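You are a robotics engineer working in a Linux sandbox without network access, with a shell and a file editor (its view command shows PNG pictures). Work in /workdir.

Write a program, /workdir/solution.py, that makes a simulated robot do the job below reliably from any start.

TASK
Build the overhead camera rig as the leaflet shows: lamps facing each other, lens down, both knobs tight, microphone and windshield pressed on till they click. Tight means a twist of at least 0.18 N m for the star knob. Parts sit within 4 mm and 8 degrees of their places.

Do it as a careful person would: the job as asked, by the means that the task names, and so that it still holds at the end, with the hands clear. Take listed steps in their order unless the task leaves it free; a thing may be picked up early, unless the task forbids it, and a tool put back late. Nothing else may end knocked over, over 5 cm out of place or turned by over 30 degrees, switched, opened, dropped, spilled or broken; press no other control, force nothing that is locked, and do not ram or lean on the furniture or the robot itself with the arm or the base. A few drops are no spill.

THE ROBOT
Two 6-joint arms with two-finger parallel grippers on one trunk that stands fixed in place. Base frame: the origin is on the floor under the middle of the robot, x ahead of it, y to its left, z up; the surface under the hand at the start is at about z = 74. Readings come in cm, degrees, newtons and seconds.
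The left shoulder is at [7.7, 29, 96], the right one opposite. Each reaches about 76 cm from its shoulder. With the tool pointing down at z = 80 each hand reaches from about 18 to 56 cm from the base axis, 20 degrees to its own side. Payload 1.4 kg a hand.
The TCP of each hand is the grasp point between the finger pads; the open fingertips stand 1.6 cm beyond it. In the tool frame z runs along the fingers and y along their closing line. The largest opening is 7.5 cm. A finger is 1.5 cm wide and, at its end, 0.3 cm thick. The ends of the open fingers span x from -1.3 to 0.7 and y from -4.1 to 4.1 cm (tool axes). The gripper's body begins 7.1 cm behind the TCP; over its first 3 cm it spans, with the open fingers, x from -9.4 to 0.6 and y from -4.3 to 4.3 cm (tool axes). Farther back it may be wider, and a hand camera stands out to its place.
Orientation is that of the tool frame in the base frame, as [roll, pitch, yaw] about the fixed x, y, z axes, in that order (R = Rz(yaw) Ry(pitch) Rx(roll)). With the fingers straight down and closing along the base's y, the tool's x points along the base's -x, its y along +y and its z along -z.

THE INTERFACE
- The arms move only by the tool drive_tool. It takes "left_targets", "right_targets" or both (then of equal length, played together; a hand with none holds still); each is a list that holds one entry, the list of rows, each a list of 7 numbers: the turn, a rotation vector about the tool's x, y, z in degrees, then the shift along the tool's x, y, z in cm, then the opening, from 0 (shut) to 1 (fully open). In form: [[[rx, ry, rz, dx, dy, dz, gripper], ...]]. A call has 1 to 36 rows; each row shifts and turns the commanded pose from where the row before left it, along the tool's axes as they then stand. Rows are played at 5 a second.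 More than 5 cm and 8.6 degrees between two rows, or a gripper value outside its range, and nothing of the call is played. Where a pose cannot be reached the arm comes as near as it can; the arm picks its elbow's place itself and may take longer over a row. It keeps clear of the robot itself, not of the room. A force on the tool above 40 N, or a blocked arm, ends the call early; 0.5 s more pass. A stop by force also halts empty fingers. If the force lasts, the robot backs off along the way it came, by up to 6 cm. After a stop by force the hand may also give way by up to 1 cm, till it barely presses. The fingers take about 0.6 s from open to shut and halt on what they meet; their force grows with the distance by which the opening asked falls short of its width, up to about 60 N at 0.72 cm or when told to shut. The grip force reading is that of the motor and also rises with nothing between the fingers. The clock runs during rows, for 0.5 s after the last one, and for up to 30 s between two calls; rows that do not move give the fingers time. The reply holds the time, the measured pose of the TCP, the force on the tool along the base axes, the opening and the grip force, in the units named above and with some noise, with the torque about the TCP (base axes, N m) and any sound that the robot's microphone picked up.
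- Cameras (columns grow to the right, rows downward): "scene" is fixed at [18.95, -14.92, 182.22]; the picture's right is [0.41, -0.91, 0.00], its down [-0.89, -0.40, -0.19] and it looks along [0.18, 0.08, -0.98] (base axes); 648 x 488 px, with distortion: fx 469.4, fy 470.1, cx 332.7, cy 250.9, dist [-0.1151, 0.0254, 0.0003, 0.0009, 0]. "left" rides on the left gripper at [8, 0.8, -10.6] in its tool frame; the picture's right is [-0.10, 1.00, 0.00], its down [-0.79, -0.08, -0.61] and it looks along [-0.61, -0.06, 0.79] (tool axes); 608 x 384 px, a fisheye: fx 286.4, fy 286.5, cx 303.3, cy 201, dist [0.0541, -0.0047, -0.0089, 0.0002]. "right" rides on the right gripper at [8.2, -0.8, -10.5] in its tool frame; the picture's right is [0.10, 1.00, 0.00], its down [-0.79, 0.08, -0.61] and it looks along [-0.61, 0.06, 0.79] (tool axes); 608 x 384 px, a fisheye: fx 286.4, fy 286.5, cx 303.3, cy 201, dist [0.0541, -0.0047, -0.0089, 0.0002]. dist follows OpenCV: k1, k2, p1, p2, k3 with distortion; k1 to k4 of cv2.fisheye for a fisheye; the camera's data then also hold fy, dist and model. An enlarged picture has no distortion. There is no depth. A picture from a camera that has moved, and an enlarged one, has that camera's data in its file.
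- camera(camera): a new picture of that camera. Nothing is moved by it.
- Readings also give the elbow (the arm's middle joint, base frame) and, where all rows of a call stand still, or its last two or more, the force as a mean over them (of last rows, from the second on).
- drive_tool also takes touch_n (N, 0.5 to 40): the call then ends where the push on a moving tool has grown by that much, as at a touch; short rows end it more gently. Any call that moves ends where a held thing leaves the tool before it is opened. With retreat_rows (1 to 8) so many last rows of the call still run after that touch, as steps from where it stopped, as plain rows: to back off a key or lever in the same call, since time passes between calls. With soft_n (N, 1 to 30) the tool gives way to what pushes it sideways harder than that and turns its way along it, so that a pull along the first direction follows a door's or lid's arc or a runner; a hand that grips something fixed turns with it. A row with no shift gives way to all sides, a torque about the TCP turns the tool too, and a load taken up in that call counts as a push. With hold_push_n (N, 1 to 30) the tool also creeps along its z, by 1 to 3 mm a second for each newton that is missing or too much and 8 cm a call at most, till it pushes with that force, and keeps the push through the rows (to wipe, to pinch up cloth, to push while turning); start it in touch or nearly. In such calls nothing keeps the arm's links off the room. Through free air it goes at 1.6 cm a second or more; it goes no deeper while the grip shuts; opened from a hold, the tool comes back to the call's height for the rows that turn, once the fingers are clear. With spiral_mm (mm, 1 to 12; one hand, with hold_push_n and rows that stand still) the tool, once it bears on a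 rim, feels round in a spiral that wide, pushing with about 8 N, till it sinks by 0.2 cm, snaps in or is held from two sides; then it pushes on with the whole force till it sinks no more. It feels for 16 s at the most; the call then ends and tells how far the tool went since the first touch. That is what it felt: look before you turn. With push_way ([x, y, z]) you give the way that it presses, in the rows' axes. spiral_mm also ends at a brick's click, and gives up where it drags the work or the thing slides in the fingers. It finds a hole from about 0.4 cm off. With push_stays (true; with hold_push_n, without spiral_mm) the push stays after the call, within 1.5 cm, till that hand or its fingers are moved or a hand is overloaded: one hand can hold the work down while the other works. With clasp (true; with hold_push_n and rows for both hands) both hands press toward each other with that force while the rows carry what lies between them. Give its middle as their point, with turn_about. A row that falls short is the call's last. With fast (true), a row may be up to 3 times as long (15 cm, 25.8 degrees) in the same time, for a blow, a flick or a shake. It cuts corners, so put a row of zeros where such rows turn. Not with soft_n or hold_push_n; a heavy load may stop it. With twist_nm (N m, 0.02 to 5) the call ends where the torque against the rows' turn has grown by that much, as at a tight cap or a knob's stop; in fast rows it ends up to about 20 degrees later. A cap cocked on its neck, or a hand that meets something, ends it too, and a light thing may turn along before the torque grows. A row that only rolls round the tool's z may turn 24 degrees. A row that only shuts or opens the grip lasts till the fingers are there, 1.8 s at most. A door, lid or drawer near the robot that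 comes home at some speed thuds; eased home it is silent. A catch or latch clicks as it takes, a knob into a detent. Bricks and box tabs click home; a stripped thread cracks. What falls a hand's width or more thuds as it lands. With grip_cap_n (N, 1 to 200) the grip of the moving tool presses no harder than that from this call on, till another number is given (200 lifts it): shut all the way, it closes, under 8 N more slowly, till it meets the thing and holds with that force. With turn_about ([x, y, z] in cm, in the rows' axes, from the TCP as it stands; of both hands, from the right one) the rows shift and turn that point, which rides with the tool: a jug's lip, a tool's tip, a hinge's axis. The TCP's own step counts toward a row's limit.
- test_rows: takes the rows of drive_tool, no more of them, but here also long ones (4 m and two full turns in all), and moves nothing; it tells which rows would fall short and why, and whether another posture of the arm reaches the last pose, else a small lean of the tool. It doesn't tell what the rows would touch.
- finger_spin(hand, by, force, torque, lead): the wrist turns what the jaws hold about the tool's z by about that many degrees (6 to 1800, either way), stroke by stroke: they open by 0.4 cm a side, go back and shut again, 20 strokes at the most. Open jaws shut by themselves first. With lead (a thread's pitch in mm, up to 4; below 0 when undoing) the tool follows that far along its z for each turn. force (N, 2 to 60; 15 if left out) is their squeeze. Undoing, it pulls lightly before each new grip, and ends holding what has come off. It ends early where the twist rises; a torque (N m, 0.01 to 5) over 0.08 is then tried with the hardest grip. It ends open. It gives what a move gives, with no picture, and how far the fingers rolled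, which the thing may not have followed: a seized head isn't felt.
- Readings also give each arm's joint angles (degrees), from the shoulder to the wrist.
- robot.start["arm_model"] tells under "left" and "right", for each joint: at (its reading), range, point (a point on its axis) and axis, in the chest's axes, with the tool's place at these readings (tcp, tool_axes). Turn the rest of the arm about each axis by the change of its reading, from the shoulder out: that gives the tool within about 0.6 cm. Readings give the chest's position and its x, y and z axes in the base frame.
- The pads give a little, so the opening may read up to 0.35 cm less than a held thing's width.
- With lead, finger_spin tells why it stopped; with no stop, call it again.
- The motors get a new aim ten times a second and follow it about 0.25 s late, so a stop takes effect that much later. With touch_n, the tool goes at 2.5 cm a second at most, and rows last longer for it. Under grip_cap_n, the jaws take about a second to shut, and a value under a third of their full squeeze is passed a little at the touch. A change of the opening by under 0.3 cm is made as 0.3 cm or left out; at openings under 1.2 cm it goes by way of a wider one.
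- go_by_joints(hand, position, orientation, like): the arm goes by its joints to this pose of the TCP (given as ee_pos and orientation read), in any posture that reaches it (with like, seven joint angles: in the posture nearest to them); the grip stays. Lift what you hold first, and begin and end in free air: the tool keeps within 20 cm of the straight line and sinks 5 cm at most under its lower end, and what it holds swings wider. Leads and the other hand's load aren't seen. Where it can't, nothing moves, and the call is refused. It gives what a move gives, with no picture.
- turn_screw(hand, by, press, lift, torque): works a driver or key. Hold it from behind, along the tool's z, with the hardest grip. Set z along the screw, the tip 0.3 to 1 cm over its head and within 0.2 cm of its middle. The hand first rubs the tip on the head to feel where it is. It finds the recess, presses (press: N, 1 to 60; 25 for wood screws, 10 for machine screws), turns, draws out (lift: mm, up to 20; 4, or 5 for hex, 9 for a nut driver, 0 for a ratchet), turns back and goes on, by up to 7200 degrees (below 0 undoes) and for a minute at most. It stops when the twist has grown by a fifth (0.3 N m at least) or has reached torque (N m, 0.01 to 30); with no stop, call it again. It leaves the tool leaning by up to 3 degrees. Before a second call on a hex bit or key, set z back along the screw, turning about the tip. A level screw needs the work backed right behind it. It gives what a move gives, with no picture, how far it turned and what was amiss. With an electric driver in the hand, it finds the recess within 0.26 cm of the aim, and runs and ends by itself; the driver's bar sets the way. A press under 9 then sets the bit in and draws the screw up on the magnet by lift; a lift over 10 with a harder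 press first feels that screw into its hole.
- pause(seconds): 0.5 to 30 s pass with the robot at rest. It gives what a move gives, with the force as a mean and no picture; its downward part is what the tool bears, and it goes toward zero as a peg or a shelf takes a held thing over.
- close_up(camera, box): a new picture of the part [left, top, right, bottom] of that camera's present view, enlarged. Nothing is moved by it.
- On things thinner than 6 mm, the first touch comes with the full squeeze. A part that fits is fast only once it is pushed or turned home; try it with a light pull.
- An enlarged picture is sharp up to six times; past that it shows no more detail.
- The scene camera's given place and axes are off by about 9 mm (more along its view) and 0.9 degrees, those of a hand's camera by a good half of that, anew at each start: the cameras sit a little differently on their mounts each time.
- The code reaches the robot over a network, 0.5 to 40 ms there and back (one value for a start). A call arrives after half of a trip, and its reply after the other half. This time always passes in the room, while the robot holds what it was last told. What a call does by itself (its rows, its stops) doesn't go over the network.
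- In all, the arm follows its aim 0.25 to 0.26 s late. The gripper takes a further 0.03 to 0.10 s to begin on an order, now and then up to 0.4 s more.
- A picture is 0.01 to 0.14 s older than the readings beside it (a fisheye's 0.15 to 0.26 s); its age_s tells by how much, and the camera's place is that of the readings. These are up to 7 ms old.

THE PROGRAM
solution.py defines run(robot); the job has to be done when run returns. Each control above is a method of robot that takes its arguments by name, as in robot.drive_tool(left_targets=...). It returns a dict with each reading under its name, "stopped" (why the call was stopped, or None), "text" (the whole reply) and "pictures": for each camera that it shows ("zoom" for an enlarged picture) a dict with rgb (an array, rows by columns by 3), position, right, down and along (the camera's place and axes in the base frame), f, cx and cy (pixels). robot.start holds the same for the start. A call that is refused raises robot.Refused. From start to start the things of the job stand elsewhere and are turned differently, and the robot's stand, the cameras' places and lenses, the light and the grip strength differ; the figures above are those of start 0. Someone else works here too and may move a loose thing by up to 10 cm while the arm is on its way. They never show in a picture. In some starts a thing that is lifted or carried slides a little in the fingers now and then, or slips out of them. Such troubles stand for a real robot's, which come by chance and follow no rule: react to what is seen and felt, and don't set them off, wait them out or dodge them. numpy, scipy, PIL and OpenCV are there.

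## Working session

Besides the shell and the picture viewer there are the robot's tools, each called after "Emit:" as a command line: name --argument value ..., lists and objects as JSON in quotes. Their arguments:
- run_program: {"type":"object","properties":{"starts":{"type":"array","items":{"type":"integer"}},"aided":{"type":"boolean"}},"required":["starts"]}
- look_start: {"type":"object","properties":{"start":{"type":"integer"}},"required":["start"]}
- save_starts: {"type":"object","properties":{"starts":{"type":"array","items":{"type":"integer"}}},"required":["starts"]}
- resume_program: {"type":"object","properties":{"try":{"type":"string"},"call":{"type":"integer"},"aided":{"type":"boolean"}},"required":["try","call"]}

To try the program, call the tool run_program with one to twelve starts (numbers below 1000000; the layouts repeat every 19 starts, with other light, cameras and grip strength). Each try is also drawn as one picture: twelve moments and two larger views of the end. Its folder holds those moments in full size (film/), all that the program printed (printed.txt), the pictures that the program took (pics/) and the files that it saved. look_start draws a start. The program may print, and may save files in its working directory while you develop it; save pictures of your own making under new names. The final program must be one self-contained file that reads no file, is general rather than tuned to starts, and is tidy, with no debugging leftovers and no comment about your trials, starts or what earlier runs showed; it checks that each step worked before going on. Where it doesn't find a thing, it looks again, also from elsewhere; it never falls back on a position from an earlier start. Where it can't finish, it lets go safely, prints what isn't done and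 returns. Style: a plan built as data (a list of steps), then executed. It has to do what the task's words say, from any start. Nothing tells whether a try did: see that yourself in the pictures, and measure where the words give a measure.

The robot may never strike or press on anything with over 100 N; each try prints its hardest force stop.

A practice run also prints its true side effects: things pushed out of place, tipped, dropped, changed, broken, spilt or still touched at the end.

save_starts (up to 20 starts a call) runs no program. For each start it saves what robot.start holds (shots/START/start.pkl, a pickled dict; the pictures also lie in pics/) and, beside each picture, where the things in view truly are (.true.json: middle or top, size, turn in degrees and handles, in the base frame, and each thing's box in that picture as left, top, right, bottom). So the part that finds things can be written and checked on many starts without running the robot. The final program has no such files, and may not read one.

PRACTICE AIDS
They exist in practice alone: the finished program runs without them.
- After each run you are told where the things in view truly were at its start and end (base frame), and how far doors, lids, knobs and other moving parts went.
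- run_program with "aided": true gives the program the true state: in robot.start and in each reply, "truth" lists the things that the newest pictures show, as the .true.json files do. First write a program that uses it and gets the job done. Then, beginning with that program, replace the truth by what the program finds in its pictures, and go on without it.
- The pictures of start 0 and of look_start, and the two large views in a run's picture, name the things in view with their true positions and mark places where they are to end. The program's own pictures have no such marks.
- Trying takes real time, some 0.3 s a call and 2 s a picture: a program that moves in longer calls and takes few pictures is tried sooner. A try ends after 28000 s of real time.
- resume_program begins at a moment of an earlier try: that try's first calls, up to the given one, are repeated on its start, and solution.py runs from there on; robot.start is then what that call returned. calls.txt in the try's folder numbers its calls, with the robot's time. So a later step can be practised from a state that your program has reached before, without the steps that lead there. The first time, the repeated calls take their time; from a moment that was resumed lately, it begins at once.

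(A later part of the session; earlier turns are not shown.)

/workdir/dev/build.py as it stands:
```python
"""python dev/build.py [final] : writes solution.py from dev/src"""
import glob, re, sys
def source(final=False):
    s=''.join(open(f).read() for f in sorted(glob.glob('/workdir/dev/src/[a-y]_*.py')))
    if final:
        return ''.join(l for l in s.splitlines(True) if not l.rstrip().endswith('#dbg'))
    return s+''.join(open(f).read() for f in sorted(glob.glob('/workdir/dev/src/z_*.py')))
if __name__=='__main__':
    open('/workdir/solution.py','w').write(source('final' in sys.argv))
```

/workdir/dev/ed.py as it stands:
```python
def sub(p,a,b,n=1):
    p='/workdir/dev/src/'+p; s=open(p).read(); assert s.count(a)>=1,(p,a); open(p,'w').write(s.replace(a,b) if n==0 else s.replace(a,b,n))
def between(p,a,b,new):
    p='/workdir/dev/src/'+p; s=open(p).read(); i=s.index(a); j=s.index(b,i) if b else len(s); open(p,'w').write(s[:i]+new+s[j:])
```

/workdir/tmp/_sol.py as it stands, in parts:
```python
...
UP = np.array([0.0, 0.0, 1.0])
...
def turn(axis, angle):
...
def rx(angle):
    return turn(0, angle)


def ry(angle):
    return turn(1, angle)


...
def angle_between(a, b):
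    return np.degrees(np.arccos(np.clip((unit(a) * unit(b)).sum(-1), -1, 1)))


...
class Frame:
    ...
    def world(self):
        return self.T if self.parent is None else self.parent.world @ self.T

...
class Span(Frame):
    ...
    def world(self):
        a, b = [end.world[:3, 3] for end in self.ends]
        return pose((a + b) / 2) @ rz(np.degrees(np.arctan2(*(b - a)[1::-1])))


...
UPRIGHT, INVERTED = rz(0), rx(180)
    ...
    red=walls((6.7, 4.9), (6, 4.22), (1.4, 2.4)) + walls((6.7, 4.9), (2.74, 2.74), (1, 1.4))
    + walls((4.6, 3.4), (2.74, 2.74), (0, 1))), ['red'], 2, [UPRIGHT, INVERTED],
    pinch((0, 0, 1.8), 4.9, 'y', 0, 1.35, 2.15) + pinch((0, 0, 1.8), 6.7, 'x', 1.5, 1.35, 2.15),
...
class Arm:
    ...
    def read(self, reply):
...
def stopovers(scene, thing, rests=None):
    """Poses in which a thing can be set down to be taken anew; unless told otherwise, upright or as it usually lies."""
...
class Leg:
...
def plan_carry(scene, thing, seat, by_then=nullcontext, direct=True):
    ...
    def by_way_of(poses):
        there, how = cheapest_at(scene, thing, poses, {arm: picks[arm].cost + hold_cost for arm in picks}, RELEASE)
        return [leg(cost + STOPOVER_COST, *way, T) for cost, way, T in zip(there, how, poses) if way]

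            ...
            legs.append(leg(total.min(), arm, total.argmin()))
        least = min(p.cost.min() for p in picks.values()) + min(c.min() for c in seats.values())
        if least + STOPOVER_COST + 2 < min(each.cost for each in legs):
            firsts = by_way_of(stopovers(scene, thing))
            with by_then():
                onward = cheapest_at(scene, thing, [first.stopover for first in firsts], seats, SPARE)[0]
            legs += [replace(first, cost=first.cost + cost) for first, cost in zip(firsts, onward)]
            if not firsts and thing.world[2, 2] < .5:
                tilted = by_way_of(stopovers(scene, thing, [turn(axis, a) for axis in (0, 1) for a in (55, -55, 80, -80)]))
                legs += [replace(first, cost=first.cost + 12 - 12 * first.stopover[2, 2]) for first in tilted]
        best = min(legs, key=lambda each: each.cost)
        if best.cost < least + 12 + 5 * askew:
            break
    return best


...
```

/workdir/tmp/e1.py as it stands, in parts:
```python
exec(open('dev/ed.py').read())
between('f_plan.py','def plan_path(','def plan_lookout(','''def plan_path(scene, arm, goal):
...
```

```bash
cd /workdir && cat dev/src/i_hands.py dev/src/j_plan.py
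```

```text
THREAD, FULL_TURN = .6, 2160    # how far a knob goes down its stud, and how far it turns on the way
FIRST_TURN = 45                 # by which its thread is made to catch
LOBE, NUDGE = 60, 9             # the angle between its lobes, and the steps by which it is tightened
TIGHT = .32                     # N m as read: the twist that is asked for, and a margin for the wrist's friction
KNOB_GAP = 4.3


def sunk(thing, seat):
    """How far a part is in its seat's mouth, or in the least entered of its mouths."""
    return thing.kind.depth - apply(inv(seat.world) @ thing.world, [(x, 0, 0) for x in thing.kind.mouths])[:, 2].max()


def has_entered(thing, seat):
    T = inv(seat.world) @ thing.world
    return sunk(thing, seat) > thing.kind.lead and length(T[:2, 3]) < .35 and angle_between(T[:3, 2], UP) < 3


def mouth_regions(thing, seat):
    """What has to be seen to line a part up with its seat."""
    top = delta(seat.world, thing.world)[2] + min(thing.shape.high[2], 9)
    return [apply(seat.world @ at(x), box(6, 6, (thing.kind.depth - 2, top))) for x in thing.kind.mouths]


class Fitter(Surveyor):
    """Takes parts, sets them down and puts them in their seats."""

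    def grasp(self, thing, leg):
        arm, grasp = leg.arm, inv(thing.world) @ leg.pick
        self.open_to(arm, leg.gap)
        self.reach(arm, backed(standoff(thing.shape, leg.hold, leg.gap))(leg.pick))
        self.confirm(thing)
        pick = nearest_pose(thing.world @ thing.kind.symmetries @ grasp, leg.pick)
        if length(delta(leg.pick, pick)[:3]) > 1.2 or length(delta(leg.pick, pick)[3:]) > 12:
            raise Mishap(f'the {thing.kind.name} has shifted')
        self.settle(arm, pick, .13, 1.5)
        if thing.flat:
            self.press(arm, raised(-.2)(pick), thing.middle, 1.5)
        self.shut(arm, thing.kind.squeeze)
        note('   shut', arm.gap, 'for', leg.width)  #dbg
        if abs(arm.gap - leg.width + .15) > min(.55, .6 * leg.width):
            self.withdraw(arm, thing, leg.gap)
            raise Mishap(f'the fingers missed the {thing.kind.name}')
        if thing.stance is on_table:
            thing.origins = [thing.T]
        arm.held, thing.parent, thing.T, thing.stance = thing, arm.tool, inv(leg.hold), in_hand

    def lift(self, arm, height=LIFT):
        self.relax(arm)
        arm.held.entered = False
        self.slide(arm, raised(height)(arm.tool.T))

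    def check_hold(self, arm, guides=(), regions=None, anew=True):
        """Measures how the part sits in the hand, and tells how well the things are seen that it is lined up with.

        When it is measured anew, it may have slid or swivelled a long way."""
        thing, sight, down = arm.held, unit(arm.camera.T[:3, 3]), -arm.tool.T[2, :3]
        things, regions = [thing, *guides], regions or [thing.region]
        starts = [pose(depth * sight) @ thing.T for depth in (0, .5, -.5, 1, -1)]
        starts += [pose(drop * down) @ ry(angle) @ thing.T for drop in (0, 1.2, 2.4, -1.2) for angle in (0, 15, -15, 30, -30)]
        result = None if anew else self.measure(things, regions, (.4, .15, .06, .04), starts[:5], enough=.4)
        if not result or result.poorest[thing] < .25:
            result = self.measure(things, regions, (1.2, .7, .4, .2, .1, .05), starts, enough=.62)
        if not result or arm.gap < .1:
            raise Mishap(f'the {thing.kind.name} is not seen in the hand')
        return min((result.clearest[guide] for guide in guides), default=1)

    def best_pose(self, arm, poses, ways, short=0):
        """Of like poses for the held part, the one that suits the arm best. If need be, it may stay `short` of it."""
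        thing, gap = arm.held, arm.gap + RELEASE
        ways = ways + ways_out(thing.shape, inv(thing.T), gap, len(poses))
        for height in 0, short:
            cost = self.scene.rate(arm, raised(height)(poses) @ inv(thing.T), gap, ways, [thing])
            note('   best pose', cost.min(initial=np.inf))  #dbg
            if np.isfinite(cost).any():
                return poses[cost.argmin()]
        raise Mishap(f'the {thing.kind.name} cannot be put there as it is held')

    def withdraw(self, arm, thing, gap):
        self.open_to(arm, gap)
        self.slide(arm, backed(standoff(thing.shape, inv(thing.world) @ arm.tool.T, gap))(arm.tool.T), 1.5)

    def let_go(self, arm, parent, stance):
        self.relax(arm)
        thing, arm.held = arm.held, None
        thing.attach(parent)
        thing.stance = stance
        self.withdraw(arm, thing, arm.gap + RELEASE + .15)

    def set_down(self, arm, places):
        """Puts the held part down in the best of some poses."""
        thing = arm.held
        place = self.best_pose(arm, combine(places, thing.kind.symmetries[::3 if thing.kind.round else 1]), [raised(LIFT)])
        self.reach(arm, raised(LIFT)(place) @ inv(thing.T))
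        with suppress(Mishap):
            self.check_hold(arm)
        self.settle(arm, raised(.5)(place) @ inv(thing.T), .2)
        self.press(arm, raised(-.15)(place) @ inv(thing.T), thing.middle, .5)
        self.let_go(arm, None, on_table)
        thing.T = place

    def put_aside(self, arm, anyhow):
        """Sets the held part down in a way that it can lie. Failing that, it may be set down anyhow."""
        thing = arm.held
        with suppress(Mishap):
            return self.set_down(arm, stopovers(self.scene, thing) + thing.origins)
        if arm.held and anyhow:
            self.set_down(arm, combine(at(z=[0, .7, 1.4]), stopovers(self.scene, thing, ry([180, 150, 210]) @ thing.T)))

    def watch_seat(self, arm, seat, elsewhere=False):
        """Has the other arm's camera watch the seat of the held part."""
        kind = arm.held.kind
        mouths = [apply(seat.world @ at(x), box(2.5, 2.5, (kind.depth, kind.depth + 2.5))) for x in kind.mouths]
        self.watch(self.scene.other(arm), np.vstack(mouths), elsewhere)

    def sight_seat(self, arm, seat, guides, anew=False):
        """Measures the held part against its seat, and gives the shift and the turn by which it is off."""
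        for needed in (.5, .4, .35):
            if self.check_hold(arm, guides, mouth_regions(arm.held, seat), anew or needed < .5) > needed:
                return delta(seat.world, arm.held.world)
            self.watch_seat(arm, seat, elsewhere=True)
        self.stale = True
        raise Mishap(f'the seat of the {kind.name} is not where it was')

    def hover(self, arm, seat, height, tolerance):
        """Holds the part at a height over its seat's mouth. `seat` is a frame on the thing that takes the part."""
        self.settle(arm, raised(arm.held.kind.depth + height)(seat.world) @ inv(arm.held.T), tolerance)

    def line_up(self, arm, seat, guides):
        """Brings the held part just over its seat, till sight and the motors' readings agree on where it is."""
        for height in (.9, .6, .6):
            self.hover(arm, seat, height, .2)
            expected = delta(seat.world, arm.held.world)
            surprise = self.sight_seat(arm, seat, guides) - expected
            note('   line up', height, expected, surprise)  #dbg
            if length(surprise[:3]) < .12 and length(surprise[3:]) < 1:
                break

    def sink(self, arm, seat, limit):
        """Lowers the held part along its seat's axis, pressing as hard as needed up to a limit."""
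        thing, force, clicks = arm.held, 1.0, self.clicks
        height = delta(seat.world, thing.world)[2]
        for _ in range(30):
            goal = max(height - (.2 if force > 1 else .8), -.1)
            stopped = self.press(arm, raised(goal)(seat.world) @ inv(thing.T), seat.world[:3, 3], force)
            was, (x, y, height) = height, delta(seat.world, thing.world)[:3]
            note('     sink', force, delta(seat.world, thing.world), arm.force, level=2)  #dbg
            if stopped or self.clicks > clicks or np.hypot(x, y) > .4 + .03 * force:
                break
            if was - height < .2 or height < .1:
                if force >= limit or (force > 1 and height < .1 and not thing.kind.clicks):
                    break
                force = min(1.4 * force + 2, limit)
        self.relax(arm)
        if delta(seat.world, thing.world)[2] > height + .25:
            self.press(arm, raised(height)(seat.world) @ inv(thing.T), seat.world[:3, 3], 1)

    def land(self, arm, spot):
        """Sets the held part lightly on a spot of its seat's mouth."""
        kind = arm.held.kind
        self.hover(arm, spot, .35, .1)
        self.press(arm, raised(kind.depth - kind.lead)(spot.world) @ inv(arm.held.T), spot.world[:3, 3], 1.7)

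    def tip_in(self, arm, seat, attempt):
        """Dips a corner of the held part into its seat, pushes it into the seat's corner and rights the part there."""
        thing, kind, options = arm.held, arm.held.kind, []
        # Per stage: tilt, distance from the walls, height over the rim, push toward each wall and push down.
        stages = [(6, .3, .35, 0, 0), (6, .3, -.45, 0, 1.2), (6, 0, -.45, 2.2, 1.2), (3, 0, -.45, 2.2, 1.7),
                  (0, 0, -.45, 2, 2), (0, 0, -.6, 0, 2)]
        tilt, back, height, side, down = np.vstack([np.linspace(a, b, 5) for a, b in zip(stages, stages[1:])]).T
        for x, y in (1, 1), (-1, -1), (1, -1), (-1, 1):
            corner = pose(np.multiply(kind.corner, [x, y, 1]))
            poses = at(-x * back, -y * back, kind.depth + height) @ corner @ rx(-y * tilt) @ ry(x * tilt) @ inv(corner)
            poses, forces = seat.world @ poses @ inv(thing.T), np.c_[x * side, y * side, -down] @ seat.world[:3, :3].T
            q = arm.solve(poses[[0, 9]])
            room = min(arm.slack(q).min(), 4 * self.scene.clearance(arm, q[0], arm.gap, other_arm=False))
            options.append((room, poses, forces))
        options.sort(key=lambda option: -option[0])
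        _, poses, forces = options[attempt % max(1, sum(option[0] > 2 for option in options))]
        self.settle(arm, poses[0], .15)
        self.rub(arm, poses, seat.world[:3, 3], forces)

    def catch(self, arm, spot, bar):
        """Gives the held knob a first turn on its stud, and tells by a light pull whether the thread has caught.

        If it has, the knob either stays down or takes this end of the bar along."""
        knob, rest = arm.held, bar.T
        poses = spot.world @ at(z=THREAD) @ rz(np.linspace(0, -FIRST_TURN, 7)) @ inv(knob.T)
        self.rub(arm, poses, spot.world[:3, 3], -3 * UP)
        self.lift(arm, 1.2)
        end = delta(bar.world, spot.world)[0]
        tilted = rest @ at(-end) @ ry(-np.degrees([0, .4, .8, 1.2]) / (2 * end)) @ at(end)
        self.measure([bar, knob], mouth_regions(knob, spot), (.4, .15, .06, .04), tilted)
        gap, bar.T = delta(bar.world, knob.world)[2] - bar.shape.high[2], rest
        note('   pull', gap, delta(spot.world, knob.world), arm.force)  #dbg
        if gap < THREAD + .55:
            self.press(arm, poses[-1], spot.world[:3, 3], 3)
        return gap < THREAD + .55

    def enter(self, arm, seat, guides):
        """Gets the held part into its seat's mouth, by sight and then by feel."""
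        thing, drift = arm.held, np.zeros(2)
        for attempt in range(12 if thing.kind.corner else 40):
            if attempt % 12 == 8:
                self.watch_seat(arm, seat, elsewhere=True)
            if attempt % 4 == 0:
                self.line_up(arm, seat, guides)
            offset = apply(rz(137.5 * attempt), [.025 * attempt ** .5, 0, 0])[:2]
            spot = Frame(at(*offset - drift), seat)
            if thing.kind.corner:
                self.tip_in(arm, seat, attempt)
            else:
                self.land(arm, spot)
            drift += .3 * (delta(seat.world, thing.world)[:2] - offset).clip(-.3, .3)
            note('     at', delta(seat.world, thing.world), arm.force, level=2)  #dbg
            if thing.kind is KNOB:
                thing.entered = self.catch(arm, spot, guides[-1])
            elif sunk(thing, seat) > .75 * thing.kind.lead:
                self.sight_seat(arm, seat, guides)
                thing.entered = has_entered(thing, seat)
            if thing.entered:
                thing.turned = FIRST_TURN
                return
            if sunk(thing, seat) > -.4:
                self.lift(arm, sunk(thing, seat) + .7)
        raise Mishap(f'the {thing.kind.name} does not go into its seat')

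    def swing_range(self, arm, seat):
        """The angles about the seat's axis at which the hand's strokes begin and end."""
        angles = np.arange(-180, 181, 5)
        q = arm.solve(swung(seat.world, angles)(arm.tool.T))
        room = self.scene.clearance(arm, q, KNOB_GAP, [arm.held])
        blocked = (arm.slack(q) < 1) | (room < min(room[angles == 0] - .25, .1))
        low = angles[blocked & (angles < 0)].max(initial=-185) + 5
        high = angles[blocked & (angles > 0)].min(initial=185) - 5
        stroke = min(high - low if high - low < LOBE else (high - low) // LOBE * LOBE, 3 * LOBE)
        note('   swing', low, high, stroke)  #dbg
        if stroke < 40:
            raise Mishap('there is no room to turn the knob')
        end = np.clip(-stroke, (low + high - stroke) / 2 - 10, (low + high - stroke) / 2 + 10).clip(low, high - stroke)
        return end + stroke, end

    def screw(self, arm, seat):
        """Turns the held knob down its stud, stroke by stroke, till it bears a twist of TIGHT."""
        self.travel(self.scene.other(arm), PARK)
        knob, (begin, end) = arm.held, self.swing_range(arm, seat)
        hold = rz(delta(seat.world, knob.world)[5]) @ inv(knob.T)
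        angle, resists = 0, False

        def hand_at(angles):
            return seat.world @ at(z=THREAD * max(1 - knob.turned / FULL_TURN, 0)) @ rz(angles) @ hold

        def swing(to, force, **options):
            """Gives the angle that the hand has got to."""
            poses = hand_at(np.linspace(angle, to, int(abs(to - angle) / 7) + 2)[1:])
            self.rub(arm, poses, seat.world[:3, 3], -force * UP, **options)
            return to + delta(seat.world @ rz(to), arm.tool.T @ inv(hold))[5]

        for _ in range(120):
            if angle < end + NUDGE:
                self.relax(arm)
                self.open_to(arm, KNOB_GAP)
                angle, resists = swing(begin, 0), False
                self.settle(arm, hand_at(angle), .2)
                self.shut(arm, 20)
            if arm.gap < 2.3:
                self.lose(knob)
                raise Mishap('the knob has come off')
            if resists:
                self.shut(arm, 60)
            was, angle = angle, swing(angle - NUDGE, 1) if resists else swing(end, 3, twist_nm=.3)
            knob.turned += was - angle
            note('     nudge' if resists else '     stroke', knob.turned, delta(seat.world, arm.tool.T @ inv(hold)), arm.torque, arm.gap, level=2)  #dbg
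            if resists and arm.torque[2] > TIGHT:
                if knob.turned > .45 * FULL_TURN:
                    return True
                end = min(angle + NUDGE, begin - 30)    # too soon for the knob: the hand has met something
            resists = not resists or arm.torque[2] > TIGHT / 2
            if knob.turned > 1.7 * FULL_TURN:
                knob.entered = False
                break
        raise Mishap('the knob does not get tight')

    def push_home(self, arm, seat, guides):
        """Pushes the held part down its seat, and tells whether it clicked."""
        thing, kind, clicks = arm.held, arm.held.kind, self.clicks
        for extra in (1, 1.3, 1.3):
            self.sink(arm, seat, kind.push * extra)
            if kind.clicks and self.clicks > clicks:
                return True
            miss = self.sight_seat(arm, seat, guides)
            note('   sunk', miss, self.clicks - clicks)  #dbg
            if sunk(thing, seat) < kind.depth / 2 and not has_entered(thing, seat):
                self.lift(arm, sunk(thing, seat) + 1)
                raise Mishap(f'the {kind.name} does not go home')
            if miss[2] < .25 and not kind.clicks:
                break
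        return False

    def inspect(self, thing, seat, guides):
        """Whether a part that has been let go sits in its seat. In doubt, it is looked at again from elsewhere."""
        home, seen = inv(thing.parent.world) @ seat.world, False
        for arm in None, *self.arms:
            if arm:
                self.watch(arm, thing.region, elsewhere=True)
            if self.measure([thing, *guides], [thing.region], (.5, .25, .12, .06), [home, home @ at(z=.5), thing.T]):
                miss, seen = delta(seat.world, thing.world), True
                note('   seated', miss)  #dbg
                if length(miss[:3] * [1, 1, .75]) < .27 and length(miss[3:5 if thing.kind.round else 6]) < 4:
                    return True
        thing.entered = has_entered(thing, seat)
        if not seen:
            self.lose(thing)
        return False


# ---------------------------------------------------------------------------------- the plan

@dataclass(eq=False)
class Step:
    name: str
    kind: Kind
    on: tuple           # the part that takes it, or the two that it spans
    place: np.ndarray   # its pose there
    guides: tuple = ()  # further parts that it is lined up with


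PLAN = [
    Step('microphone', MICROPHONE, ('base',), at(6.75, -7, 1.65)),
    Step('windshield', WINDSHIELD, ('microphone',), at(z=3.8)),
    Step('right lamp', LAMP, ('base',), at(-5.5, -12, 1.65)),
    Step('left lamp', LAMP, ('base',), at(-5.5, 12, 1.65) @ rz(180)),
    Step('blue filter', BLUE_FILTER, ('right lamp',), at(0, .82, 4.1)),
    Step('orange filter', ORANGE_FILTER, ('left lamp',), at(0, .82, 4.1)),
    Step('right post', POST, ('base',), at(1.94, -13, 1.65)),
    Step('left post', POST, ('base',), at(1.94, 13, 1.65)),
    Step('cross bar', BAR, ('right post', 'left post'), at(z=15)),
    Step('right knob', KNOB, ('right post',), at(z=16), ('cross bar',)),
    Step('left knob', KNOB, ('left post',), at(z=16), ('cross bar',)),
    Step('cradle', CRADLE, ('cross bar',), at()),
    Step('camera', CAMERA, ('cradle',), at(z=.4)),
]


ATTEMPTS = 8


class Builder(Fitter):
    """Carries out the plan."""

    def __init__(self, robot):
        super().__init__(robot)
        self.begun, self.built = {}, {}

    def part_for(self, step):
        """The loose part that the step has begun on, else the rightmost of its kind, as the plan takes that side first."""
        loose = [thing for thing in self.all_of(step.kind) if thing not in self.built.values()]
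        if self.begun.get(step) in loose:
            return self.begun[step]
        return min(loose, key=lambda thing: (thing in self.begun.values(), thing.world[1, 3]), default=None)

    def seat_for(self, step):
        places = [Frame(step.place, self.built.get(name, self.rig)) for name in step.on]
        return Span(*places) if len(places) == 2 else places[0]

    @contextmanager
    def foresee(self, step):
        """Makes the scene, for a while, what it will be when a step is due."""
        things, built = self.scene.things, self.built
        self.built = dict(built)
        for earlier in PLAN[len(built):PLAN.index(step)]:
            part = self.part_for(earlier)
            self.built[earlier.name] = Thing(earlier.kind, self.seat_for(earlier).world)
            self.scene.things = [thing for thing in self.scene.things if thing is not part] + [self.built[earlier.name]]
        try:
            yield
        finally:
            self.scene.things, self.built = things, built

    def shut_in(self, step):
        """The later steps, each with its part, whose parts would be hard to get at once this step is done."""
        def pick_cost(thing, when):
            with self.foresee(when):
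                costs = (min(rate_picks(self.scene, arm, thing, askew).cost.min() for arm in self.arms) for askew in range(3))
                return next(filter(np.isfinite, costs), np.inf)

        following = PLAN[PLAN.index(step) + 1:]
        for later in following:
            with self.foresee(later):
                thing = self.part_for(later)
            if thing and pick_cost(thing, later) > (now := pick_cost(thing, step) + 4) < pick_cost(thing, following[0]):
                yield later, thing

    def take(self, thing, step, direct=True):
        """Picks up a step's part. Gives the arm if it can seat the part; else the part is set down in a better place."""
        near = self.arms[int(thing.middle[1] < 0)]
        self.travel(self.scene.other(near), PARK)
        self.watch(near, thing.region)
        self.confirm(thing)
        with self.foresee(step):
            seat = self.seat_for(step).world
        leg = plan_carry(self.scene, thing, seat, lambda: self.foresee(step), direct)
        if leg.arm is None:
            if direct:
                self.doubt(thing)
            raise Mishap(f'the {step.name} is out of reach')
        note('   leg', leg.arm.name, leg.cost, 'width', leg.width, 'lean', angle_between(leg.pick[:3, 2], -UP), angle_between(leg.hold[:3, 2], -UP), 'hold', leg.hold[:3, 3], 'via', None if leg.stopover is None else leg.stopover[:3, 3])  #dbg
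        height = LIFT + {in_seat: thing.kind.depth, in_slot: 1}.get(thing.stance, 0)
        self.grasp(thing, leg)
        self.begun[step] = thing
        if thing.entered:
            return leg.arm
        self.lift(leg.arm, height)
        if leg.stopover is None:
            return leg.arm
        self.set_down(leg.arm, leg.stopover)
        return None

    def fetch(self, step):
        """Gets the step's part into a hand that can seat it."""
        for _ in range(4):
            if self.stale or self.part_for(step) is None:
                self.survey()
            thing = self.part_for(step)
            if thing is None:
                raise Mishap(f'the {step.name} is not found')
            if arm := next((arm for arm in self.arms if arm.held is thing), None) or self.take(thing, step):
                return arm
        raise Mishap(f'no hold is found for the {step.name}')

    def install(self, step):
        arm, kind = self.fetch(step), step.kind
        thing, place = arm.held, self.seat_for(step)
        guides = [self.built.get(name, self.rig) for name in step.on + step.guides]
        poses = seat_poses(kind, place.world)
        if thing.entered:
            chosen = nearest_pose(poses, thing.world)
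        else:
            chosen = self.best_pose(arm, poses, seat_ways(kind, place.world), short=kind.depth / 2)
            self.reach(arm, raised(kind.depth + 2.5)(chosen) @ inv(thing.T))
        seat = Frame(inv(place.world) @ chosen, place)
        self.watch_seat(arm, seat)
        self.sight_seat(arm, seat, guides, anew=True)
        checkpoint(self, arm, seat, guides)  #dbg
        if not thing.entered:
            self.enter(arm, seat, guides)
        proven = self.screw(arm, seat) if kind is KNOB else self.push_home(arm, seat, guides)
        if proven:
            thing.T = inv(arm.tool.T) @ seat.world @ rz(delta(seat.world, thing.world)[5])
        self.let_go(arm, guides[0] if len(step.on) == 1 else self.rig, in_seat)
        if not (proven or self.inspect(thing, seat, guides)):
            raise Mishap(f'the {step.name} does not sit right')
        thing.stance, self.built[step.name] = in_place, thing

    def recover(self, afresh):
        """Gets the hands into free air after a mishap. To begin afresh, it also empties them and has all looked over."""
        self.stale |= afresh
        for arm in self.arms:
            self.relax(arm)
            if arm.held and arm.gap < .1:
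                self.lose(arm.held)
            if arm.held and (arm.held.entered or arm.opening > 0):
                self.let_go(arm, self.rig, in_seat)
            if not arm.held and arm.opening == 0:
                self.open_to(arm, arm.gap + 2)
            if self.scene.clearance(arm, arm.q, arm.gap, load=arm.held) < .5:
                self.slide(arm, raised(2)(arm.tool.T) if arm.held else backed(2.5)(arm.tool.T))
            if arm.held and afresh:
                self.put_aside(arm, anyhow=arm.held.kind not in BLOCK_OF)

    def persist(self, name, action, *arguments, attempts=ATTEMPTS):
        """Tries an action till it works, and tells whether it did."""
        self.scene.shunned = []
        for attempt in range(attempts):
            try:
                action(*arguments)
                return True
            except (Mishap, self.robot.Refused) as mishap:
                print(f'{name}: {mishap}')
                note('MISHAP', mishap); checkpoint(self)  #dbg
            self.scene.shunned += [self.last_goal] * (attempt > 0)
            with suppress(Mishap, self.robot.Refused):
                self.recover(afresh=attempt % 2 == 1 or attempt == attempts - 1)
        return False

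    def build(self):
        if not self.rig and not self.persist('survey', self.survey):
            return
        for step in PLAN[len(self.built):]:
            note('==', step.name); checkpoint(self)  #dbg
            for later, thing in self.shut_in(step):
                note('   shut in', later.name)  #dbg
                self.persist(later.name, self.take, thing, later, False, attempts=1)
            if not self.persist(step.name, self.install, step):
                return

    def finish(self):
        """Leaves the hands empty and clear of everything."""
        for arm in self.arms:
            with suppress(Mishap, self.robot.Refused):
                if arm.held:
                    self.put_aside(arm, anyhow=True)
            with suppress(Mishap, self.robot.Refused):
                if arm.held:
                    self.let_go(arm, None, on_table)
                self.travel(arm, PARK)
```

```bash
cd /workdir && cat dev/src/g_robot.py dev/src/h_eyes.py; cat dev/drops.py dev/dry.py
```

```text
# ------------------------------------------------------------------------------------- robot

class Driver:
    """Moves the arms and takes pictures."""

    def __init__(self, robot):
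        self.robot = robot
        self.arms = [Arm(name, robot.start) for name in ('left', 'right')]
        self.scene = Scene(self.arms)
        self.clicks = 0

    def play(self, arm, aims, **options):
        """Gives the motors one aim after another, in rows. Tells why they were stopped, if they were."""
        rows, reached = [], [arm.aim]
        for aim in aims:
            step = delta(reached[-1], aim)
            for remaining in range(int(max(length(step[:3]) / 4.8, length(step[3:]) / 8.4)) + 1, 0, -1):
                step = delta(reached[-1], aim) / remaining
                shift, turning = step[:3].round(2), step[3:].round(1)
                reached.append(reached[-1] @ motion([*shift, *turning]))
                rows.append(np.r_[turning, shift, arm.opening].tolist())
        for some in np.array_split(np.arange(len(rows)), (len(rows) + 35) // 36):
            reply = self.robot.drive_tool(**{arm.name + '_targets': [[rows[i] for i in some]]}, **options)
            arm.aim = reached[some[-1] + 1]
            self.clicks += reply['text'].count('snap')
            for each in self.arms:
                each.read(reply)
            if reply['stopped']:
                return reply['stopped']
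        return None

    def follow(self, arm, angles, pace, **options):
        """Leads the motors' aim through a close series of joint angles, at most `pace` cm a row, and rests there."""
        angles = np.vstack([joints_for(arm.side, arm.aim), angles])
        poses = links(arm.side, angles)[-1]
        steps = delta(poses[:-1], poses[1:])
        rows = np.r_[0, np.cumsum(np.maximum(length(steps[:, :3]) / pace, length(steps[:, 3:]) / min(8, 3 * pace)))]
        stops = np.r_[np.linspace(0, rows[-1], int(rows[-1]) + 2)[1:], rows[-1], rows[-1]]
        angles = np.stack([np.interp(stops, rows, joint) for joint in angles.T], -1)
        return self.play(arm, links(arm.side, angles)[-1], **options)

    def glide(self, arm, angles, pace):
        """Moves through free air, with each joint's aim as far ahead as its friction needs."""
        arm.feel_free()
        last = angles[-1] - angles[-20]
        if stopped := self.follow(arm, angles + np.where(np.abs(last) > FRICTION / 8, FRICTION * np.sign(last), arm.lead), pace):
            raise Mishap('the arm was stopped: ' + stopped)

    def travel(self, arm, goal):
        """Brings the arm to the joint angles `goal` by a free way."""
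        for tolerance in (1, 1.5, 2, 3):
            miss = delta(arm.true_pose(goal), arm.true_pose(arm.q))
            if length(miss[:3]) < tolerance and length(miss[3:]) < 2.5 * tolerance:
                return
            arm.correct(arm.bent_pose())
            arm.located = False
            path, margin = plan_path(self.scene, arm, goal)
            if margin < MARGIN: note('   narrow path', len(path), margin)  #dbg
            self.glide(arm, np.vstack([np.linspace(a, b, 60) for a, b in zip(path, path[1:])]), 1.6 * margin)
            arm.feel_free()
        raise Mishap('the arm does not get there')

    def line(self, arm, T):
        """Joint angles along the straight line from the tool to the true pose T."""
        return arm.solve(arm.tool.T @ motion(np.linspace(0, 1, 20)[:, None] * delta(arm.tool.T, T)))

    def slide(self, arm, T, pace=1.0):
        arm.feel_free()
        self.glide(arm, self.line(arm, T), pace)

    def settle(self, arm, T, tolerance=.1, pace=1.0):
        """Slides to T, and then makes up for what the soft joints leave over."""
        for _ in range(4):
            self.slide(arm, T, pace)
            if length(T[:3, 3] - arm.tool.T[:3, 3]) > 1.7:
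                self.scene.shunned.append(T)
                raise Mishap('the hand has met something')
            arm.feel_free()
            miss = T[:3, 3] - arm.tool.T[:3, 3]
            note('      settle', miss * 10, length(delta(T, arm.tool.T)[3:]), arm.force, level=3)  #dbg
            if length(miss * [1, 1, .5]) < tolerance and length(delta(T, arm.tool.T)[3:]) < 10 * tolerance:
                break

    def bear(self, arm, T, point, force):
        """The motors' aim with which the tool, held at the true pose T, exerts a force at a point."""
        q = arm.solve(T)
        return q + joint_torques(arm.side, q, point, force) * (1 / STIFFNESS + arm.errors[12:18])

    def press(self, arm, T, point, force):
        """Presses straight down. Aiming the tool lower instead would make the soft wrist shove sideways."""
        way = arm.solve(raised(-1)(T)) - arm.solve(T)
        aim = self.bear(arm, T, point, -force * UP) + np.where(np.abs(way) > .15, FRICTION * np.sign(way), arm.lead)
        return self.follow(arm, np.linspace(joints_for(arm.side, arm.aim), aim, 20), 1.2)

    def rub(self, arm, poses, point, forces, **options):
        """Takes the tool through a series of poses, one a row, while it exerts a force or a series of them."""
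        way = np.diff(arm.solve(poses), axis=0, prepend=[arm.q])
        aims = [self.bear(arm, T, point, force) for T, force in zip(poses, np.broadcast_to(forces, (len(poses), 3)))]
        aims = links(arm.side, aims + FRICTION * np.clip(way / .05, -1, 1))[-1]
        return self.play(arm, [*aims, aims[-1], aims[-1]], **options)

    def relax(self, arm):
        """Takes the strain off the arm where it stands."""
        for _ in range(2):
            if np.abs(arm.strain / STIFFNESS).max() > .5:
                q, T, s = arm.q, arm.tool.T, arm.strain / STIFFNESS + arm.lead  #dbg
                self.follow(arm, np.linspace(joints_for(arm.side, arm.aim), arm.solve(arm.tool.T), 20), 2.5)
                note('      relax', q, s, arm.q - q, arm.strain / STIFFNESS + arm.lead, arm.tool.T[:3, 3] - T[:3, 3], level=3)  #dbg

    def open_to(self, arm, gap):
        arm.opening = min(gap / FULL_GAP, 1.0)
        self.play(arm, [arm.aim])

    def shut(self, arm, force):
        arm.opening = 0.0
        self.play(arm, [arm.aim] * 3, grip_cap_n=force)

    def look(self, arm, points=None):
        """A view from the arm's camera; a close one if there are points to be shown."""
        screen = self.scene.other(arm).screen()
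        if points is None:
            return View(self.robot.camera(camera=arm.name)['pictures'][arm.name], arm, screen)
        pixels = arm.pixels(points)
        middle, half = (pixels.min(0) + pixels.max(0)) / 2, np.clip(np.ptp(pixels, axis=0).max() / 2, 45, 185)
        middle = np.clip(middle, half, arm.lens.size - half)
        region = np.r_[middle - half, middle + half].astype(int).tolist()
        return View(self.robot.close_up(camera=arm.name, box=region)['pictures']['zoom'], arm, screen)


# Joint angles, alike for both arms: where an arm waits and watches, and from where it surveys the table.
PARK = np.array([-5, -10, 94, 76, 84, -35.0])
ASIDE = np.array([-25, 7, 82, 76, 70, -50.0])
SURVEY = np.array([ASIDE, (-24, -24, 114, 77, 88, 10), (-8, -24, 114, 75, 70, 18), (14, -27, 115, 76, 90, 3),
                   (17, -19, 111, 57, 84, -6), (38, 5, 83, 78, 90, 10), (42, 28, 55, 78, 100, 45),
                   (8, 25, 62, 76, 85, -25), PARK])


class Surveyor(Driver):
    """Finds out where things are, and where the arms truly are."""

    def __init__(self, robot):
        super().__init__(robot)
        self.rig, self.surveys, self.stale, self.last_goal = None, 0, False, np.eye(4)
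        self.letdowns = []      # where a close look did not show the kind of thing that was expected

    def all_of(self, kind):
        return [thing for thing in self.scene.things if thing.kind is kind]

    def sight_fingers(self, arm):
        """Measures how the camera sits on the hand."""
        tips = apply(arm.tool.T, box((-3, 1), 9, (-2, 1.6)))
        for points, reaches in ((None, (1.6, 1, .6, .3, .1)), (tips, (.2, .1, .05))):
            prior = {arm.camera: spread(arm.camera, (.4, .3, .7), .4, arm.camera.world)}
            result = fit([self.look(arm, points)], [arm.fingers], [], prior, reaches)
        if result.support[arm.fingers] < .5:
            arm.camera.T = arm.given_mount
            return
        arm.mount_sighting = arm.camera.T, result.covariance(arm.camera) + np.diag([.03] * 3 + [.1] * 3) ** 2

    def sight_rig(self, wide):
        """Where the rig is seen from a wide view and a close one; and the camera's pose on it, with its covariance."""
        T = spot_rig(wide)
        if T is None:
            return None
        rig, close = Thing(BASE, T), self.look(wide.arm, apply(T, BASE.shape.bounds)).freeze()
        result = fit([close], [rig], [], {close.camera: spread(close.camera, 2, 3)}, (.3, .15, .08, .05))
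        relative = inv(T) @ close.camera.T
        return (T, relative, result.covariance(close.camera)) if result.support[rig] > .45 else None

    def survey(self):
        """Looks the table over from many sides, calibrates the arms, and finds whatever is not yet known.

        Each further survey looks from other places."""
        views, sightings = [], []
        places = SURVEY + min(self.surveys, 1) * np.random.default_rng(self.surveys).uniform(-8, 8, SURVEY.shape)
        self.surveys += 1
        arms = [arm for arm in self.arms if arm.held is None or arm.held.shape.radius < 6]
        for arm in arms:
            self.travel(arm, PARK)
        for arm in arms:
            for q in places:
                if self.surveys > 1 and min(arm.slack(q), self.scene.clearance(arm, q, arm.gap, load=arm.held)) < MARGIN:
                    continue
                self.travel(arm, q)
                if arm.mount_sighting is None:
                    self.sight_fingers(arm)
                view = self.look(arm).freeze()
                view.classes = classify(view, self.arms)
                views.append(view)
                if self.rig is None and (sighting := self.sight_rig(view)):
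                    sightings.append((view, *sighting))
            self.travel(arm, PARK)
        if self.rig is None:
            self.calibrate(sightings)
        for view in views:
            view.camera.T = view.arm.camera_pose(view.q, view.arm.errors)
        keep('survey', views)  #dbg
        self.take_stock(Evidence(views))
        self.stale = False

    def calibrate(self, sightings):
        """Places the rig, and fits the arms to it."""
        if len(sightings) < 4:
            raise Mishap('the base of the rig is not found')
        x, y, yaw = np.median([(*T[:2, 3], np.arctan2(T[1, 0], T[0, 0])) for _, T, _, _ in sightings], 0)
        self.rig = Thing(BASE, at(x, y, TABLE) @ rz(np.degrees(yaw)))
        self.scene.things.append(self.rig)
        for _ in range(3):
            self.rig.T = at(*-np.mean([arm.errors[:2] for arm in self.arms], 0)) @ self.rig.T
            for arm in self.arms:
                arm.sightings = [(view.q, self.rig.T @ relative, covariance)
                                 for view, _, relative, covariance in sightings if view.arm is arm]
                arm.learn()
        for arm in self.arms:  #dbg
            note(arm.name, len(arm.sightings), arm.errors, np.abs([delta(arm.camera_pose(q, arm.errors), T) for q, T, _ in arm.sightings]).max(0))  #dbg
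        note('rig', self.rig.T[:2, 3], np.degrees(self.rig.T[1, 0]))  #dbg

    def take_stock(self, evidence):
        """Forgets the loose things that are not where they were, and searches for all that are missing."""
        self.follow_rig(evidence)
        for thing in [thing for thing in self.scene.things if thing.stance in (on_table, in_slot)]:
            was = thing.T
            if self.match(evidence, thing, [was]) < .35:
                self.lose(thing)
            elif length(delta(was, thing.T)[:3]) < .5:
                thing.T = was
        for thing in self.scene.things:
            evidence.take(thing)
        for i, kind in enumerate(INVENTORY):
            if len(self.all_of(kind)) <= INVENTORY[:i].count(kind) and (thing := self.search(evidence, kind)):
                self.scene.things.append(thing)
                evidence.take(thing)
        self.scene.furnish(*evidence.clutter())

    def follow_rig(self, evidence):
        """Finds the rig anew if it has been moved."""
        found = Thing(BASE, self.rig.T, None, on_table)
        views, parts = evidence.best_views(found.middle), [thing for thing in self.scene.things if thing is not self.rig]
        poses = chain([found.T], (T for view in views if (T := spot_rig(view)) is not None))
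        result, _ = best_fit(views, [found], parts, {}, (1.2, .7, .4, .2, .1), poses, enough=.5)
        shift = delta(self.rig.T, found.T) * [1, 1, 0, 0, 0, 1]
        note('   rig', result.support[found], result.poorest[found], shift)  #dbg
        if result.support[found] > .5 and length(shift * [1, 1, 0, 0, 0, .3]) > .7:
            self.rig.T = self.rig.T @ motion(shift)

    def match(self, evidence, thing, poses):
        """Fits a thing to the survey's views from the best of some poses, and tells how well they bear it out."""
        views = evidence.best_views(thing.middle)
        result, rivals = best_fit(views, [thing], self.scene.things, {}, (1.2, .7, .4, .2, .1), poses)
        thing.rivals = (rivals or thing.rivals)[:4]
        return result.support[thing]

    def candidates(self, evidence, kind):
        """Things of a kind where there may be one, each with a score and its likely poses."""
        for block in self.all_of(BLOCK_OF.get(kind)):
            filled = [thing.T[0, 3] for thing in self.scene.things if thing.parent is block]
            yield from [(1, Thing(kind, slot, block, in_slot), [slot])
                        for slot in SLOTS if all(abs(x - slot[0, 3]) > 1 for x in filled)]
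        yield from ((score, Thing(kind, poses[0], None, on_table), poses)
                    for score, poses in evidence.guesses(kind) if score > .35)

    def search(self, evidence, kind):
        """The best match for a kind of thing among all that is not yet accounted for, or None."""
        best, merit = None, 0
        for score, thing, poses in self.candidates(evidence, kind):
            if .8 * score < merit:
                break
            support = self.match(evidence, thing, poses)
            if thing.parent is None and .25 < support < .66 and (support + .15) * score > merit:
                support = self.match(evidence, thing, thing.variants())
            note(f'   {kind.name} {thing.world[:2, 3].round(1)} score {score:.2f} support {support:.2f}', level=3)  #dbg
            score *= .6 ** sum(other is kind and length(spot - thing.middle) < 3 for other, spot in self.letdowns)
            if support > .3 and score * support > merit:
                best, merit = thing, score * support
        note(kind.name, best and best.world[:2, 3], round(merit, 2), level=2)  #dbg
        return best

    def bodies(self):
        return self.scene.things + [part for arm in self.arms for part in (arm.fingers, arm.palm)]

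    def reach(self, arm, T):
        """Brings the tool to the true pose T, once the other arm has made room."""
        other, self.last_goal = self.scene.other(arm), T
        arm.correct(arm.bent_pose())
        for rest in (PARK, ASIDE):
            self.travel(other, rest)
            if apart(arm.balls(arm.solve(T), arm.gap, arm.held), other.bulk()) > 6:
                break
        try:
            self.travel(arm, arm.solve(T))
        except Mishap:
            self.scene.shunned.append(T)
            raise

    def watch(self, arm, points, elsewhere=False):
        """Brings the arm to where its camera has a good view of the points, if there is such a place."""
        q = plan_lookout(self.scene, arm, points, elsewhere)
        if q is not None:
            with suppress(Mishap):
                self.travel(arm, q)

    def locate(self, view):
        """Corrects a hand's pose by what a wide view shows of the rig, and refines the arm's calibration."""
        arm, view = view.arm, copy(view).freeze()
        prior = {view.camera: 6 * arm.uncertainty(np.eye(4))}
        result = fit([view], [self.rig], self.bodies(), prior, (1.4, .8, .4, .2, .1))
        note('   locate', arm.name, result.support[self.rig], delta(arm.tool.T, view.camera.T @ inv(arm.camera.T)), level=2)  #dbg
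        if result.support[self.rig] > .55:
            arm.sightings.append((arm.q, view.camera.T, result.covariance(view.camera)))
            arm.learn()
            arm.correct(view.camera.T @ inv(arm.camera.T))
        arm.located = True

    def shown_to(self, arm, regions):
        """Those of the regions that lie in the open before the arm's camera."""
        eye, screen = arm.camera.world[:3, 3], self.scene.other(arm).screen()
        return [points for points in regions if arm.lens.shows(arm.pixels(points.mean(0)), 20)
                and length(points.mean(0) - eye) < 50 and not screened(eye, points, screen).all()]

    def measure(self, things, regions, reaches, poses, enough=1.0):
        """Fits things, and the hands' poses, to views of some regions. Gives None if the first thing is not seen."""
        thing, things, views = things[0], list(dict.fromkeys([*things, self.rig])), []
        for arm in self.arms:
            if arm.held is thing or self.shown_to(arm, regions):
                views.append(self.look(arm))
                if not arm.located:
                    self.locate(views[-1])
                views += [self.look(arm, points) for points in self.shown_to(arm, regions)]
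        if not views:
            return None
        priors = {view.arm.tool: view.arm.uncertainty(inv(view.arm.camera.T)) for view in views}
        priors.update({other: other.stance(other) for other in things[1:] if other.stance})
        before = {frame: frame.T for frame in (thing, *priors)}
        result, _ = best_fit(views, things, self.bodies(), priors, reaches, poses, enough)
        note('   measure', thing.kind.name, np.array([result.clearest[t] for t in things]), result.poorest[thing], 'moved', delta(before[thing], thing.T), *[f'{a.name} {delta(before[a.tool], a.tool.T)}' for a in self.arms if a.tool in before], level=2)  #dbg
        snap(thing.kind.name, views, things, self.bodies())  #dbg
        if result.clearest[thing] < .5:
            for frame, T in before.items():
                frame.T = T
            return None
        for arm in self.arms:
            arm.correct(arm.tool.T)
            if arm.held is thing: note('      lash', arm.name, arm.q, arm.lead, 100 * (joints_for(arm.side, inv(arm.footing(arm.errors)) @ arm.tool.T) - joints_for(arm.side, inv(arm.footing(arm.errors)) @ arm.bent_pose())), arm.strain, level=3)  #dbg
        return result

    def lose(self, thing):
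        """Forgets a thing, and all that stands on it, so that it is searched for anew."""
        self.scene.things = [other for other in self.scene.things if not other.rides_on(thing)]
        for arm in self.arms:
            if arm.held is thing:
                arm.held = None

    def doubt(self, thing):
        """Forgets a thing that is not as it seemed, so that other places are favoured in the next search."""
        self.letdowns.append((thing.kind, thing.middle))
        self.lose(thing.parent if thing.stance is in_slot else thing)

    def confirm(self, thing):
        """Looks closely whether a loose thing is still where it was, and refines its pose."""
        things, reaches = [thing] + [thing.parent] * (thing.parent is not None), (1, .5, .25, .12, .06)
        result = self.measure(things, [thing.region], reaches, [thing.T, *thing.rivals])
        if thing.parent is None and not (result and result.clearest[thing] > .62):
            result = self.measure(things, [thing.region], (1.6, *reaches), thing.variants())
        if not result:
            self.doubt(thing)
            raise Mishap(f'the {thing.kind.name} is no longer where it was')
        thing.rivals = []
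"""How often a part that lies anyhow near its way can be planned into its seat."""
import sys; argv=sys.argv; sys.argv=argv[:1]
exec(open('/workdir/dev/dry.py').read())
def trial(seed,name):
    rng=np.random.default_rng(seed); s=sorted(HAVE)[seed%len(HAVE)]; b=builder(s)
    for step in PLAN:
        thing=b.part_for(step); seat=b.seat_for(step).world
        if step.name==name: break
        thing.T,thing.parent,thing.stance=seat,None,in_place; b.built[step.name]=thing
    a=thing.middle[:2]; thing.parent,thing.stance=None,on_table; r=seed%len(thing.kind.rests)
    for _ in range(3000):
        p=a+(seat[:2,3]-a)*rng.random()*.7+rng.normal(size=2)*5
        thing.T=at(*p,TABLE)@rz(rng.uniform(0,360))@thing.kind.rests[r]
        P=apply(thing.T,thing.shape.outline()[:,:3])
        if b.scene.distance(P,[thing]).min()>.3 and P[:,0].min()>18: break
    txt=''
    for k in range(4):
        leg=plan_carry(b.scene,thing,seat); txt+=f' {leg.cost:.0f}'
        if leg.stopover is None: break
        thing.T=leg.stopover
        if not any(abs(thing.T[2,:3]-R[2,:3]).max()<.01 for R in thing.kind.rests): thing.T=at(*thing.middle[:2],TABLE)@rz(rng.uniform(0,360)); txt+='^'
    return leg.arm is not None,f'r{r}{p.round()}{txt}'
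for name in argv[2:]:
    t=time.time(); R=[trial(i,name) for i in range(int(argv[1]))]
    print(name,sum(r[0] for r in R),'of',len(R),f'{time.time()-t:.0f}s',' | '.join(r[1] for r in R if not r[0] or '^' in r[1]),flush=True)
exec(open('/workdir/dev/lib.py').read())
DEBUG['level']=0
HAVE={int(p.split('_')[-1][:-4])%19:p for p in glob.glob('/workdir/tmp/stock_*.pkl')}
def builder(s):
    if s in HAVE:
        b=restore(HAVE[s])
    else:
        b=Builder.__new__(Builder); b.arms=[Arm(n,start(s)) for n in ('left','right')]; b.scene=Scene(b.arms); b.built={}; b.letdowns=[]
        b.scene.things=true_things(s); b.rig=b.all_of(BASE)[0]
        for t in b.scene.things:
            if t.kind is not BASE: t.stance=on_table
            if t.kind in BLOCK_OF: t.attach(b.all_of(BLOCK_OF[t.kind])[0]); t.stance=in_slot
        xy=grid(*FLOOR_PLAN); h=np.zeros(xy.shape[:2]); leaf=[t for t in truth(s) if t['name']=='leaflet']
        if leaf:
            c=leaf[0]['centre']; d=xy[...,0]-(c[0]-9.5); h=np.where((d>0)&(abs(xy[...,1]-c[1])<22),np.minimum(1.5+2.1*d,35),0)
        h[xy[...,1]>b.rig.T[1,3]+51]=10
        b.scene.furnish(h,(h==0)&(xy[...,0]>17.5)&(xy[...,1]>b.rig.T[1,3]-52)); b.leaf=bool(leaf)
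    for t in b.scene.things: t.shape=t.kind.shape
    b.begun={}; b.scene.shunned=[]
    for a in b.arms: a.q=PARK; a.correct(a.bent_pose())
    return b
def plan(b,thing,step,direct=True):
    with b.foresee(step): seat=b.seat_for(step).world
    return plan_carry(b.scene,thing,seat,lambda:b.foresee(step),direct),seat
def way(b,arm,T):
    g=PARK if T is None else arm.solve(T); t=time.time()
    try: p,m=plan_path(b.scene,arm,g); r='' if m==MARGIN else f'~{m}'
    except Mishap: r=f'[NOWAY {b.scene.clearance(arm,np.array([arm.q,g]),arm.gap,load=arm.held)}]'
    arm.q=g; arm.correct(arm.bent_pose()); b.t+=time.time()-t
    return r
def carry(b,thing,leg,seat):
    arm=leg.arm; arm.gap=min(7.5,leg.gap); b.scene.other(arm).q=ASIDE; arm.q=PARK
    r=way(b,arm,backed(standoff(thing.shape,leg.hold,arm.gap))(leg.pick))
    arm.q=arm.solve(raised(3+(thing.stance is in_slot))(leg.pick)); arm.correct(arm.bent_pose()); arm.gap=leg.width
    arm.held,thing.parent,thing.T=thing,arm.tool,inv(leg.hold); k=thing.kind
    if leg.stopover is None: P=b.best_pose(arm,seat_poses(k,seat),seat_ways(k,seat)); h=k.depth+2.5
    else: P=b.best_pose(arm,combine(leg.stopover,k.symmetries),[raised(3)]); h=3
    r+=','+way(b,arm,raised(h)(P)@leg.hold)
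    arm.held,thing.parent,thing.T=None,None,P; arm.gap=min(7.5,leg.width+1.15)
    arm.q=arm.solve(backed(standoff(thing.shape,leg.hold,arm.gap))(P@leg.hold)); arm.correct(arm.bent_pose())
    r+=','+way(b,arm,None)
    return '' if r==',,' else '('+r+')'
def dry(s):
    b=builder(s); out=[]; b.t=0; t0=time.time()
    for step in PLAN:
        for later,thing in b.shut_in(step):
            leg,_=plan(b,thing,later,False); out.append(f'<{later.name} {leg.cost:.0f}>')
            if leg.arm: thing.T,thing.parent,thing.stance=leg.stopover,None,on_table
        thing=b.part_for(step); txt=''
        for k in range(3):
            leg,seat=plan(b,thing,step); txt+=f'{leg.cost:.0f}'+(leg.arm.name[0] if leg.arm else '')
            if leg.arm: txt+=carry(b,thing,leg,seat)
            if leg.stopover is None: break
            thing.T,thing.parent,thing.stance=leg.stopover,None,on_table
        out.append(txt if leg.arm else f'!!{step.name}{txt}{thing.middle[:2].round()}')
        thing.T,thing.parent,thing.stance=seat,None,in_place; b.built[step.name]=thing
    print(s,'*' if s in HAVE else ' ' if b.leaf else '?',' '.join(out),f'({time.time()-t0:.0f}s, paths {b.t:.0f}s)',flush=True)
if __name__=='__main__' and len(sys.argv)>1:
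    for s in eval(sys.argv[1]): dry(s)
```

```bash
cd /workdir && export OMP_NUM_THREADS=1 && python - <<'E'
exec(open('dev/ed.py').read())
sub('i_hands',"the seat of the {kind.name} is not","the seat of the {arm.held.kind.name} is not")
sub('f_plan',"""                tilted = by_way_of(stopovers(scene, thing, [turn(axis, a) for axis in (0, 1) for a in (55, -55, 80, -80)]))
""","""                tilts = [a for a in (30, 55, 100, 110) if a < angle_between(thing.world[:3, 2], UP) - 30]
                tilted = by_way_of(stopovers(scene, thing, [turn(axis, way * a) for axis in (0, 1) for way in (1, -1) for a in tilts]))
""")
sub('b_parts',"['red'], 2, [UPRIGHT, INVERTED],","['red'], 2, [UPRIGHT, INVERTED, rx(90), ry(90)],")
E
python -m pyflakes --version; python -m flake8 --version; python -m pylint --version; python dev/build.py
(timeout 550 python dev/drops.py 12 "left knob" > tmp/d1.txt 2>&1 &) ; timeout 550 python dev/drops.py 12 cradle camera; cat tmp/d1.txt
```

```text
cradle 6 of 12 19s r1[ 62. -17.] inf | r1[ 28. -20.] inf | r1[ 29. -14.] inf | r1[ 25. -30.] inf | r1[ 24. -51.] inf | r1[ 52. -30.] inf
camera 9 of 12 9s r1[60. 11.] inf | r3[39. 38.] 8^ 4 | r1[34. 24.] inf | r2[35. 23.] 9^ 3 | r1[48. 17.] inf | r3[43. 38.] 8^ 5Traceback (most recent call last):
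  File "<stdin>", line 2, in <module>
  File "<string>", line 2, in sub
FileNotFoundError: [Errno 2] No such file or directory: '/workdir/dev/src/i_hands'
python3.13: No module named pyflakes
python3.13: No module named flake8
python3.13: No module named pylint
```

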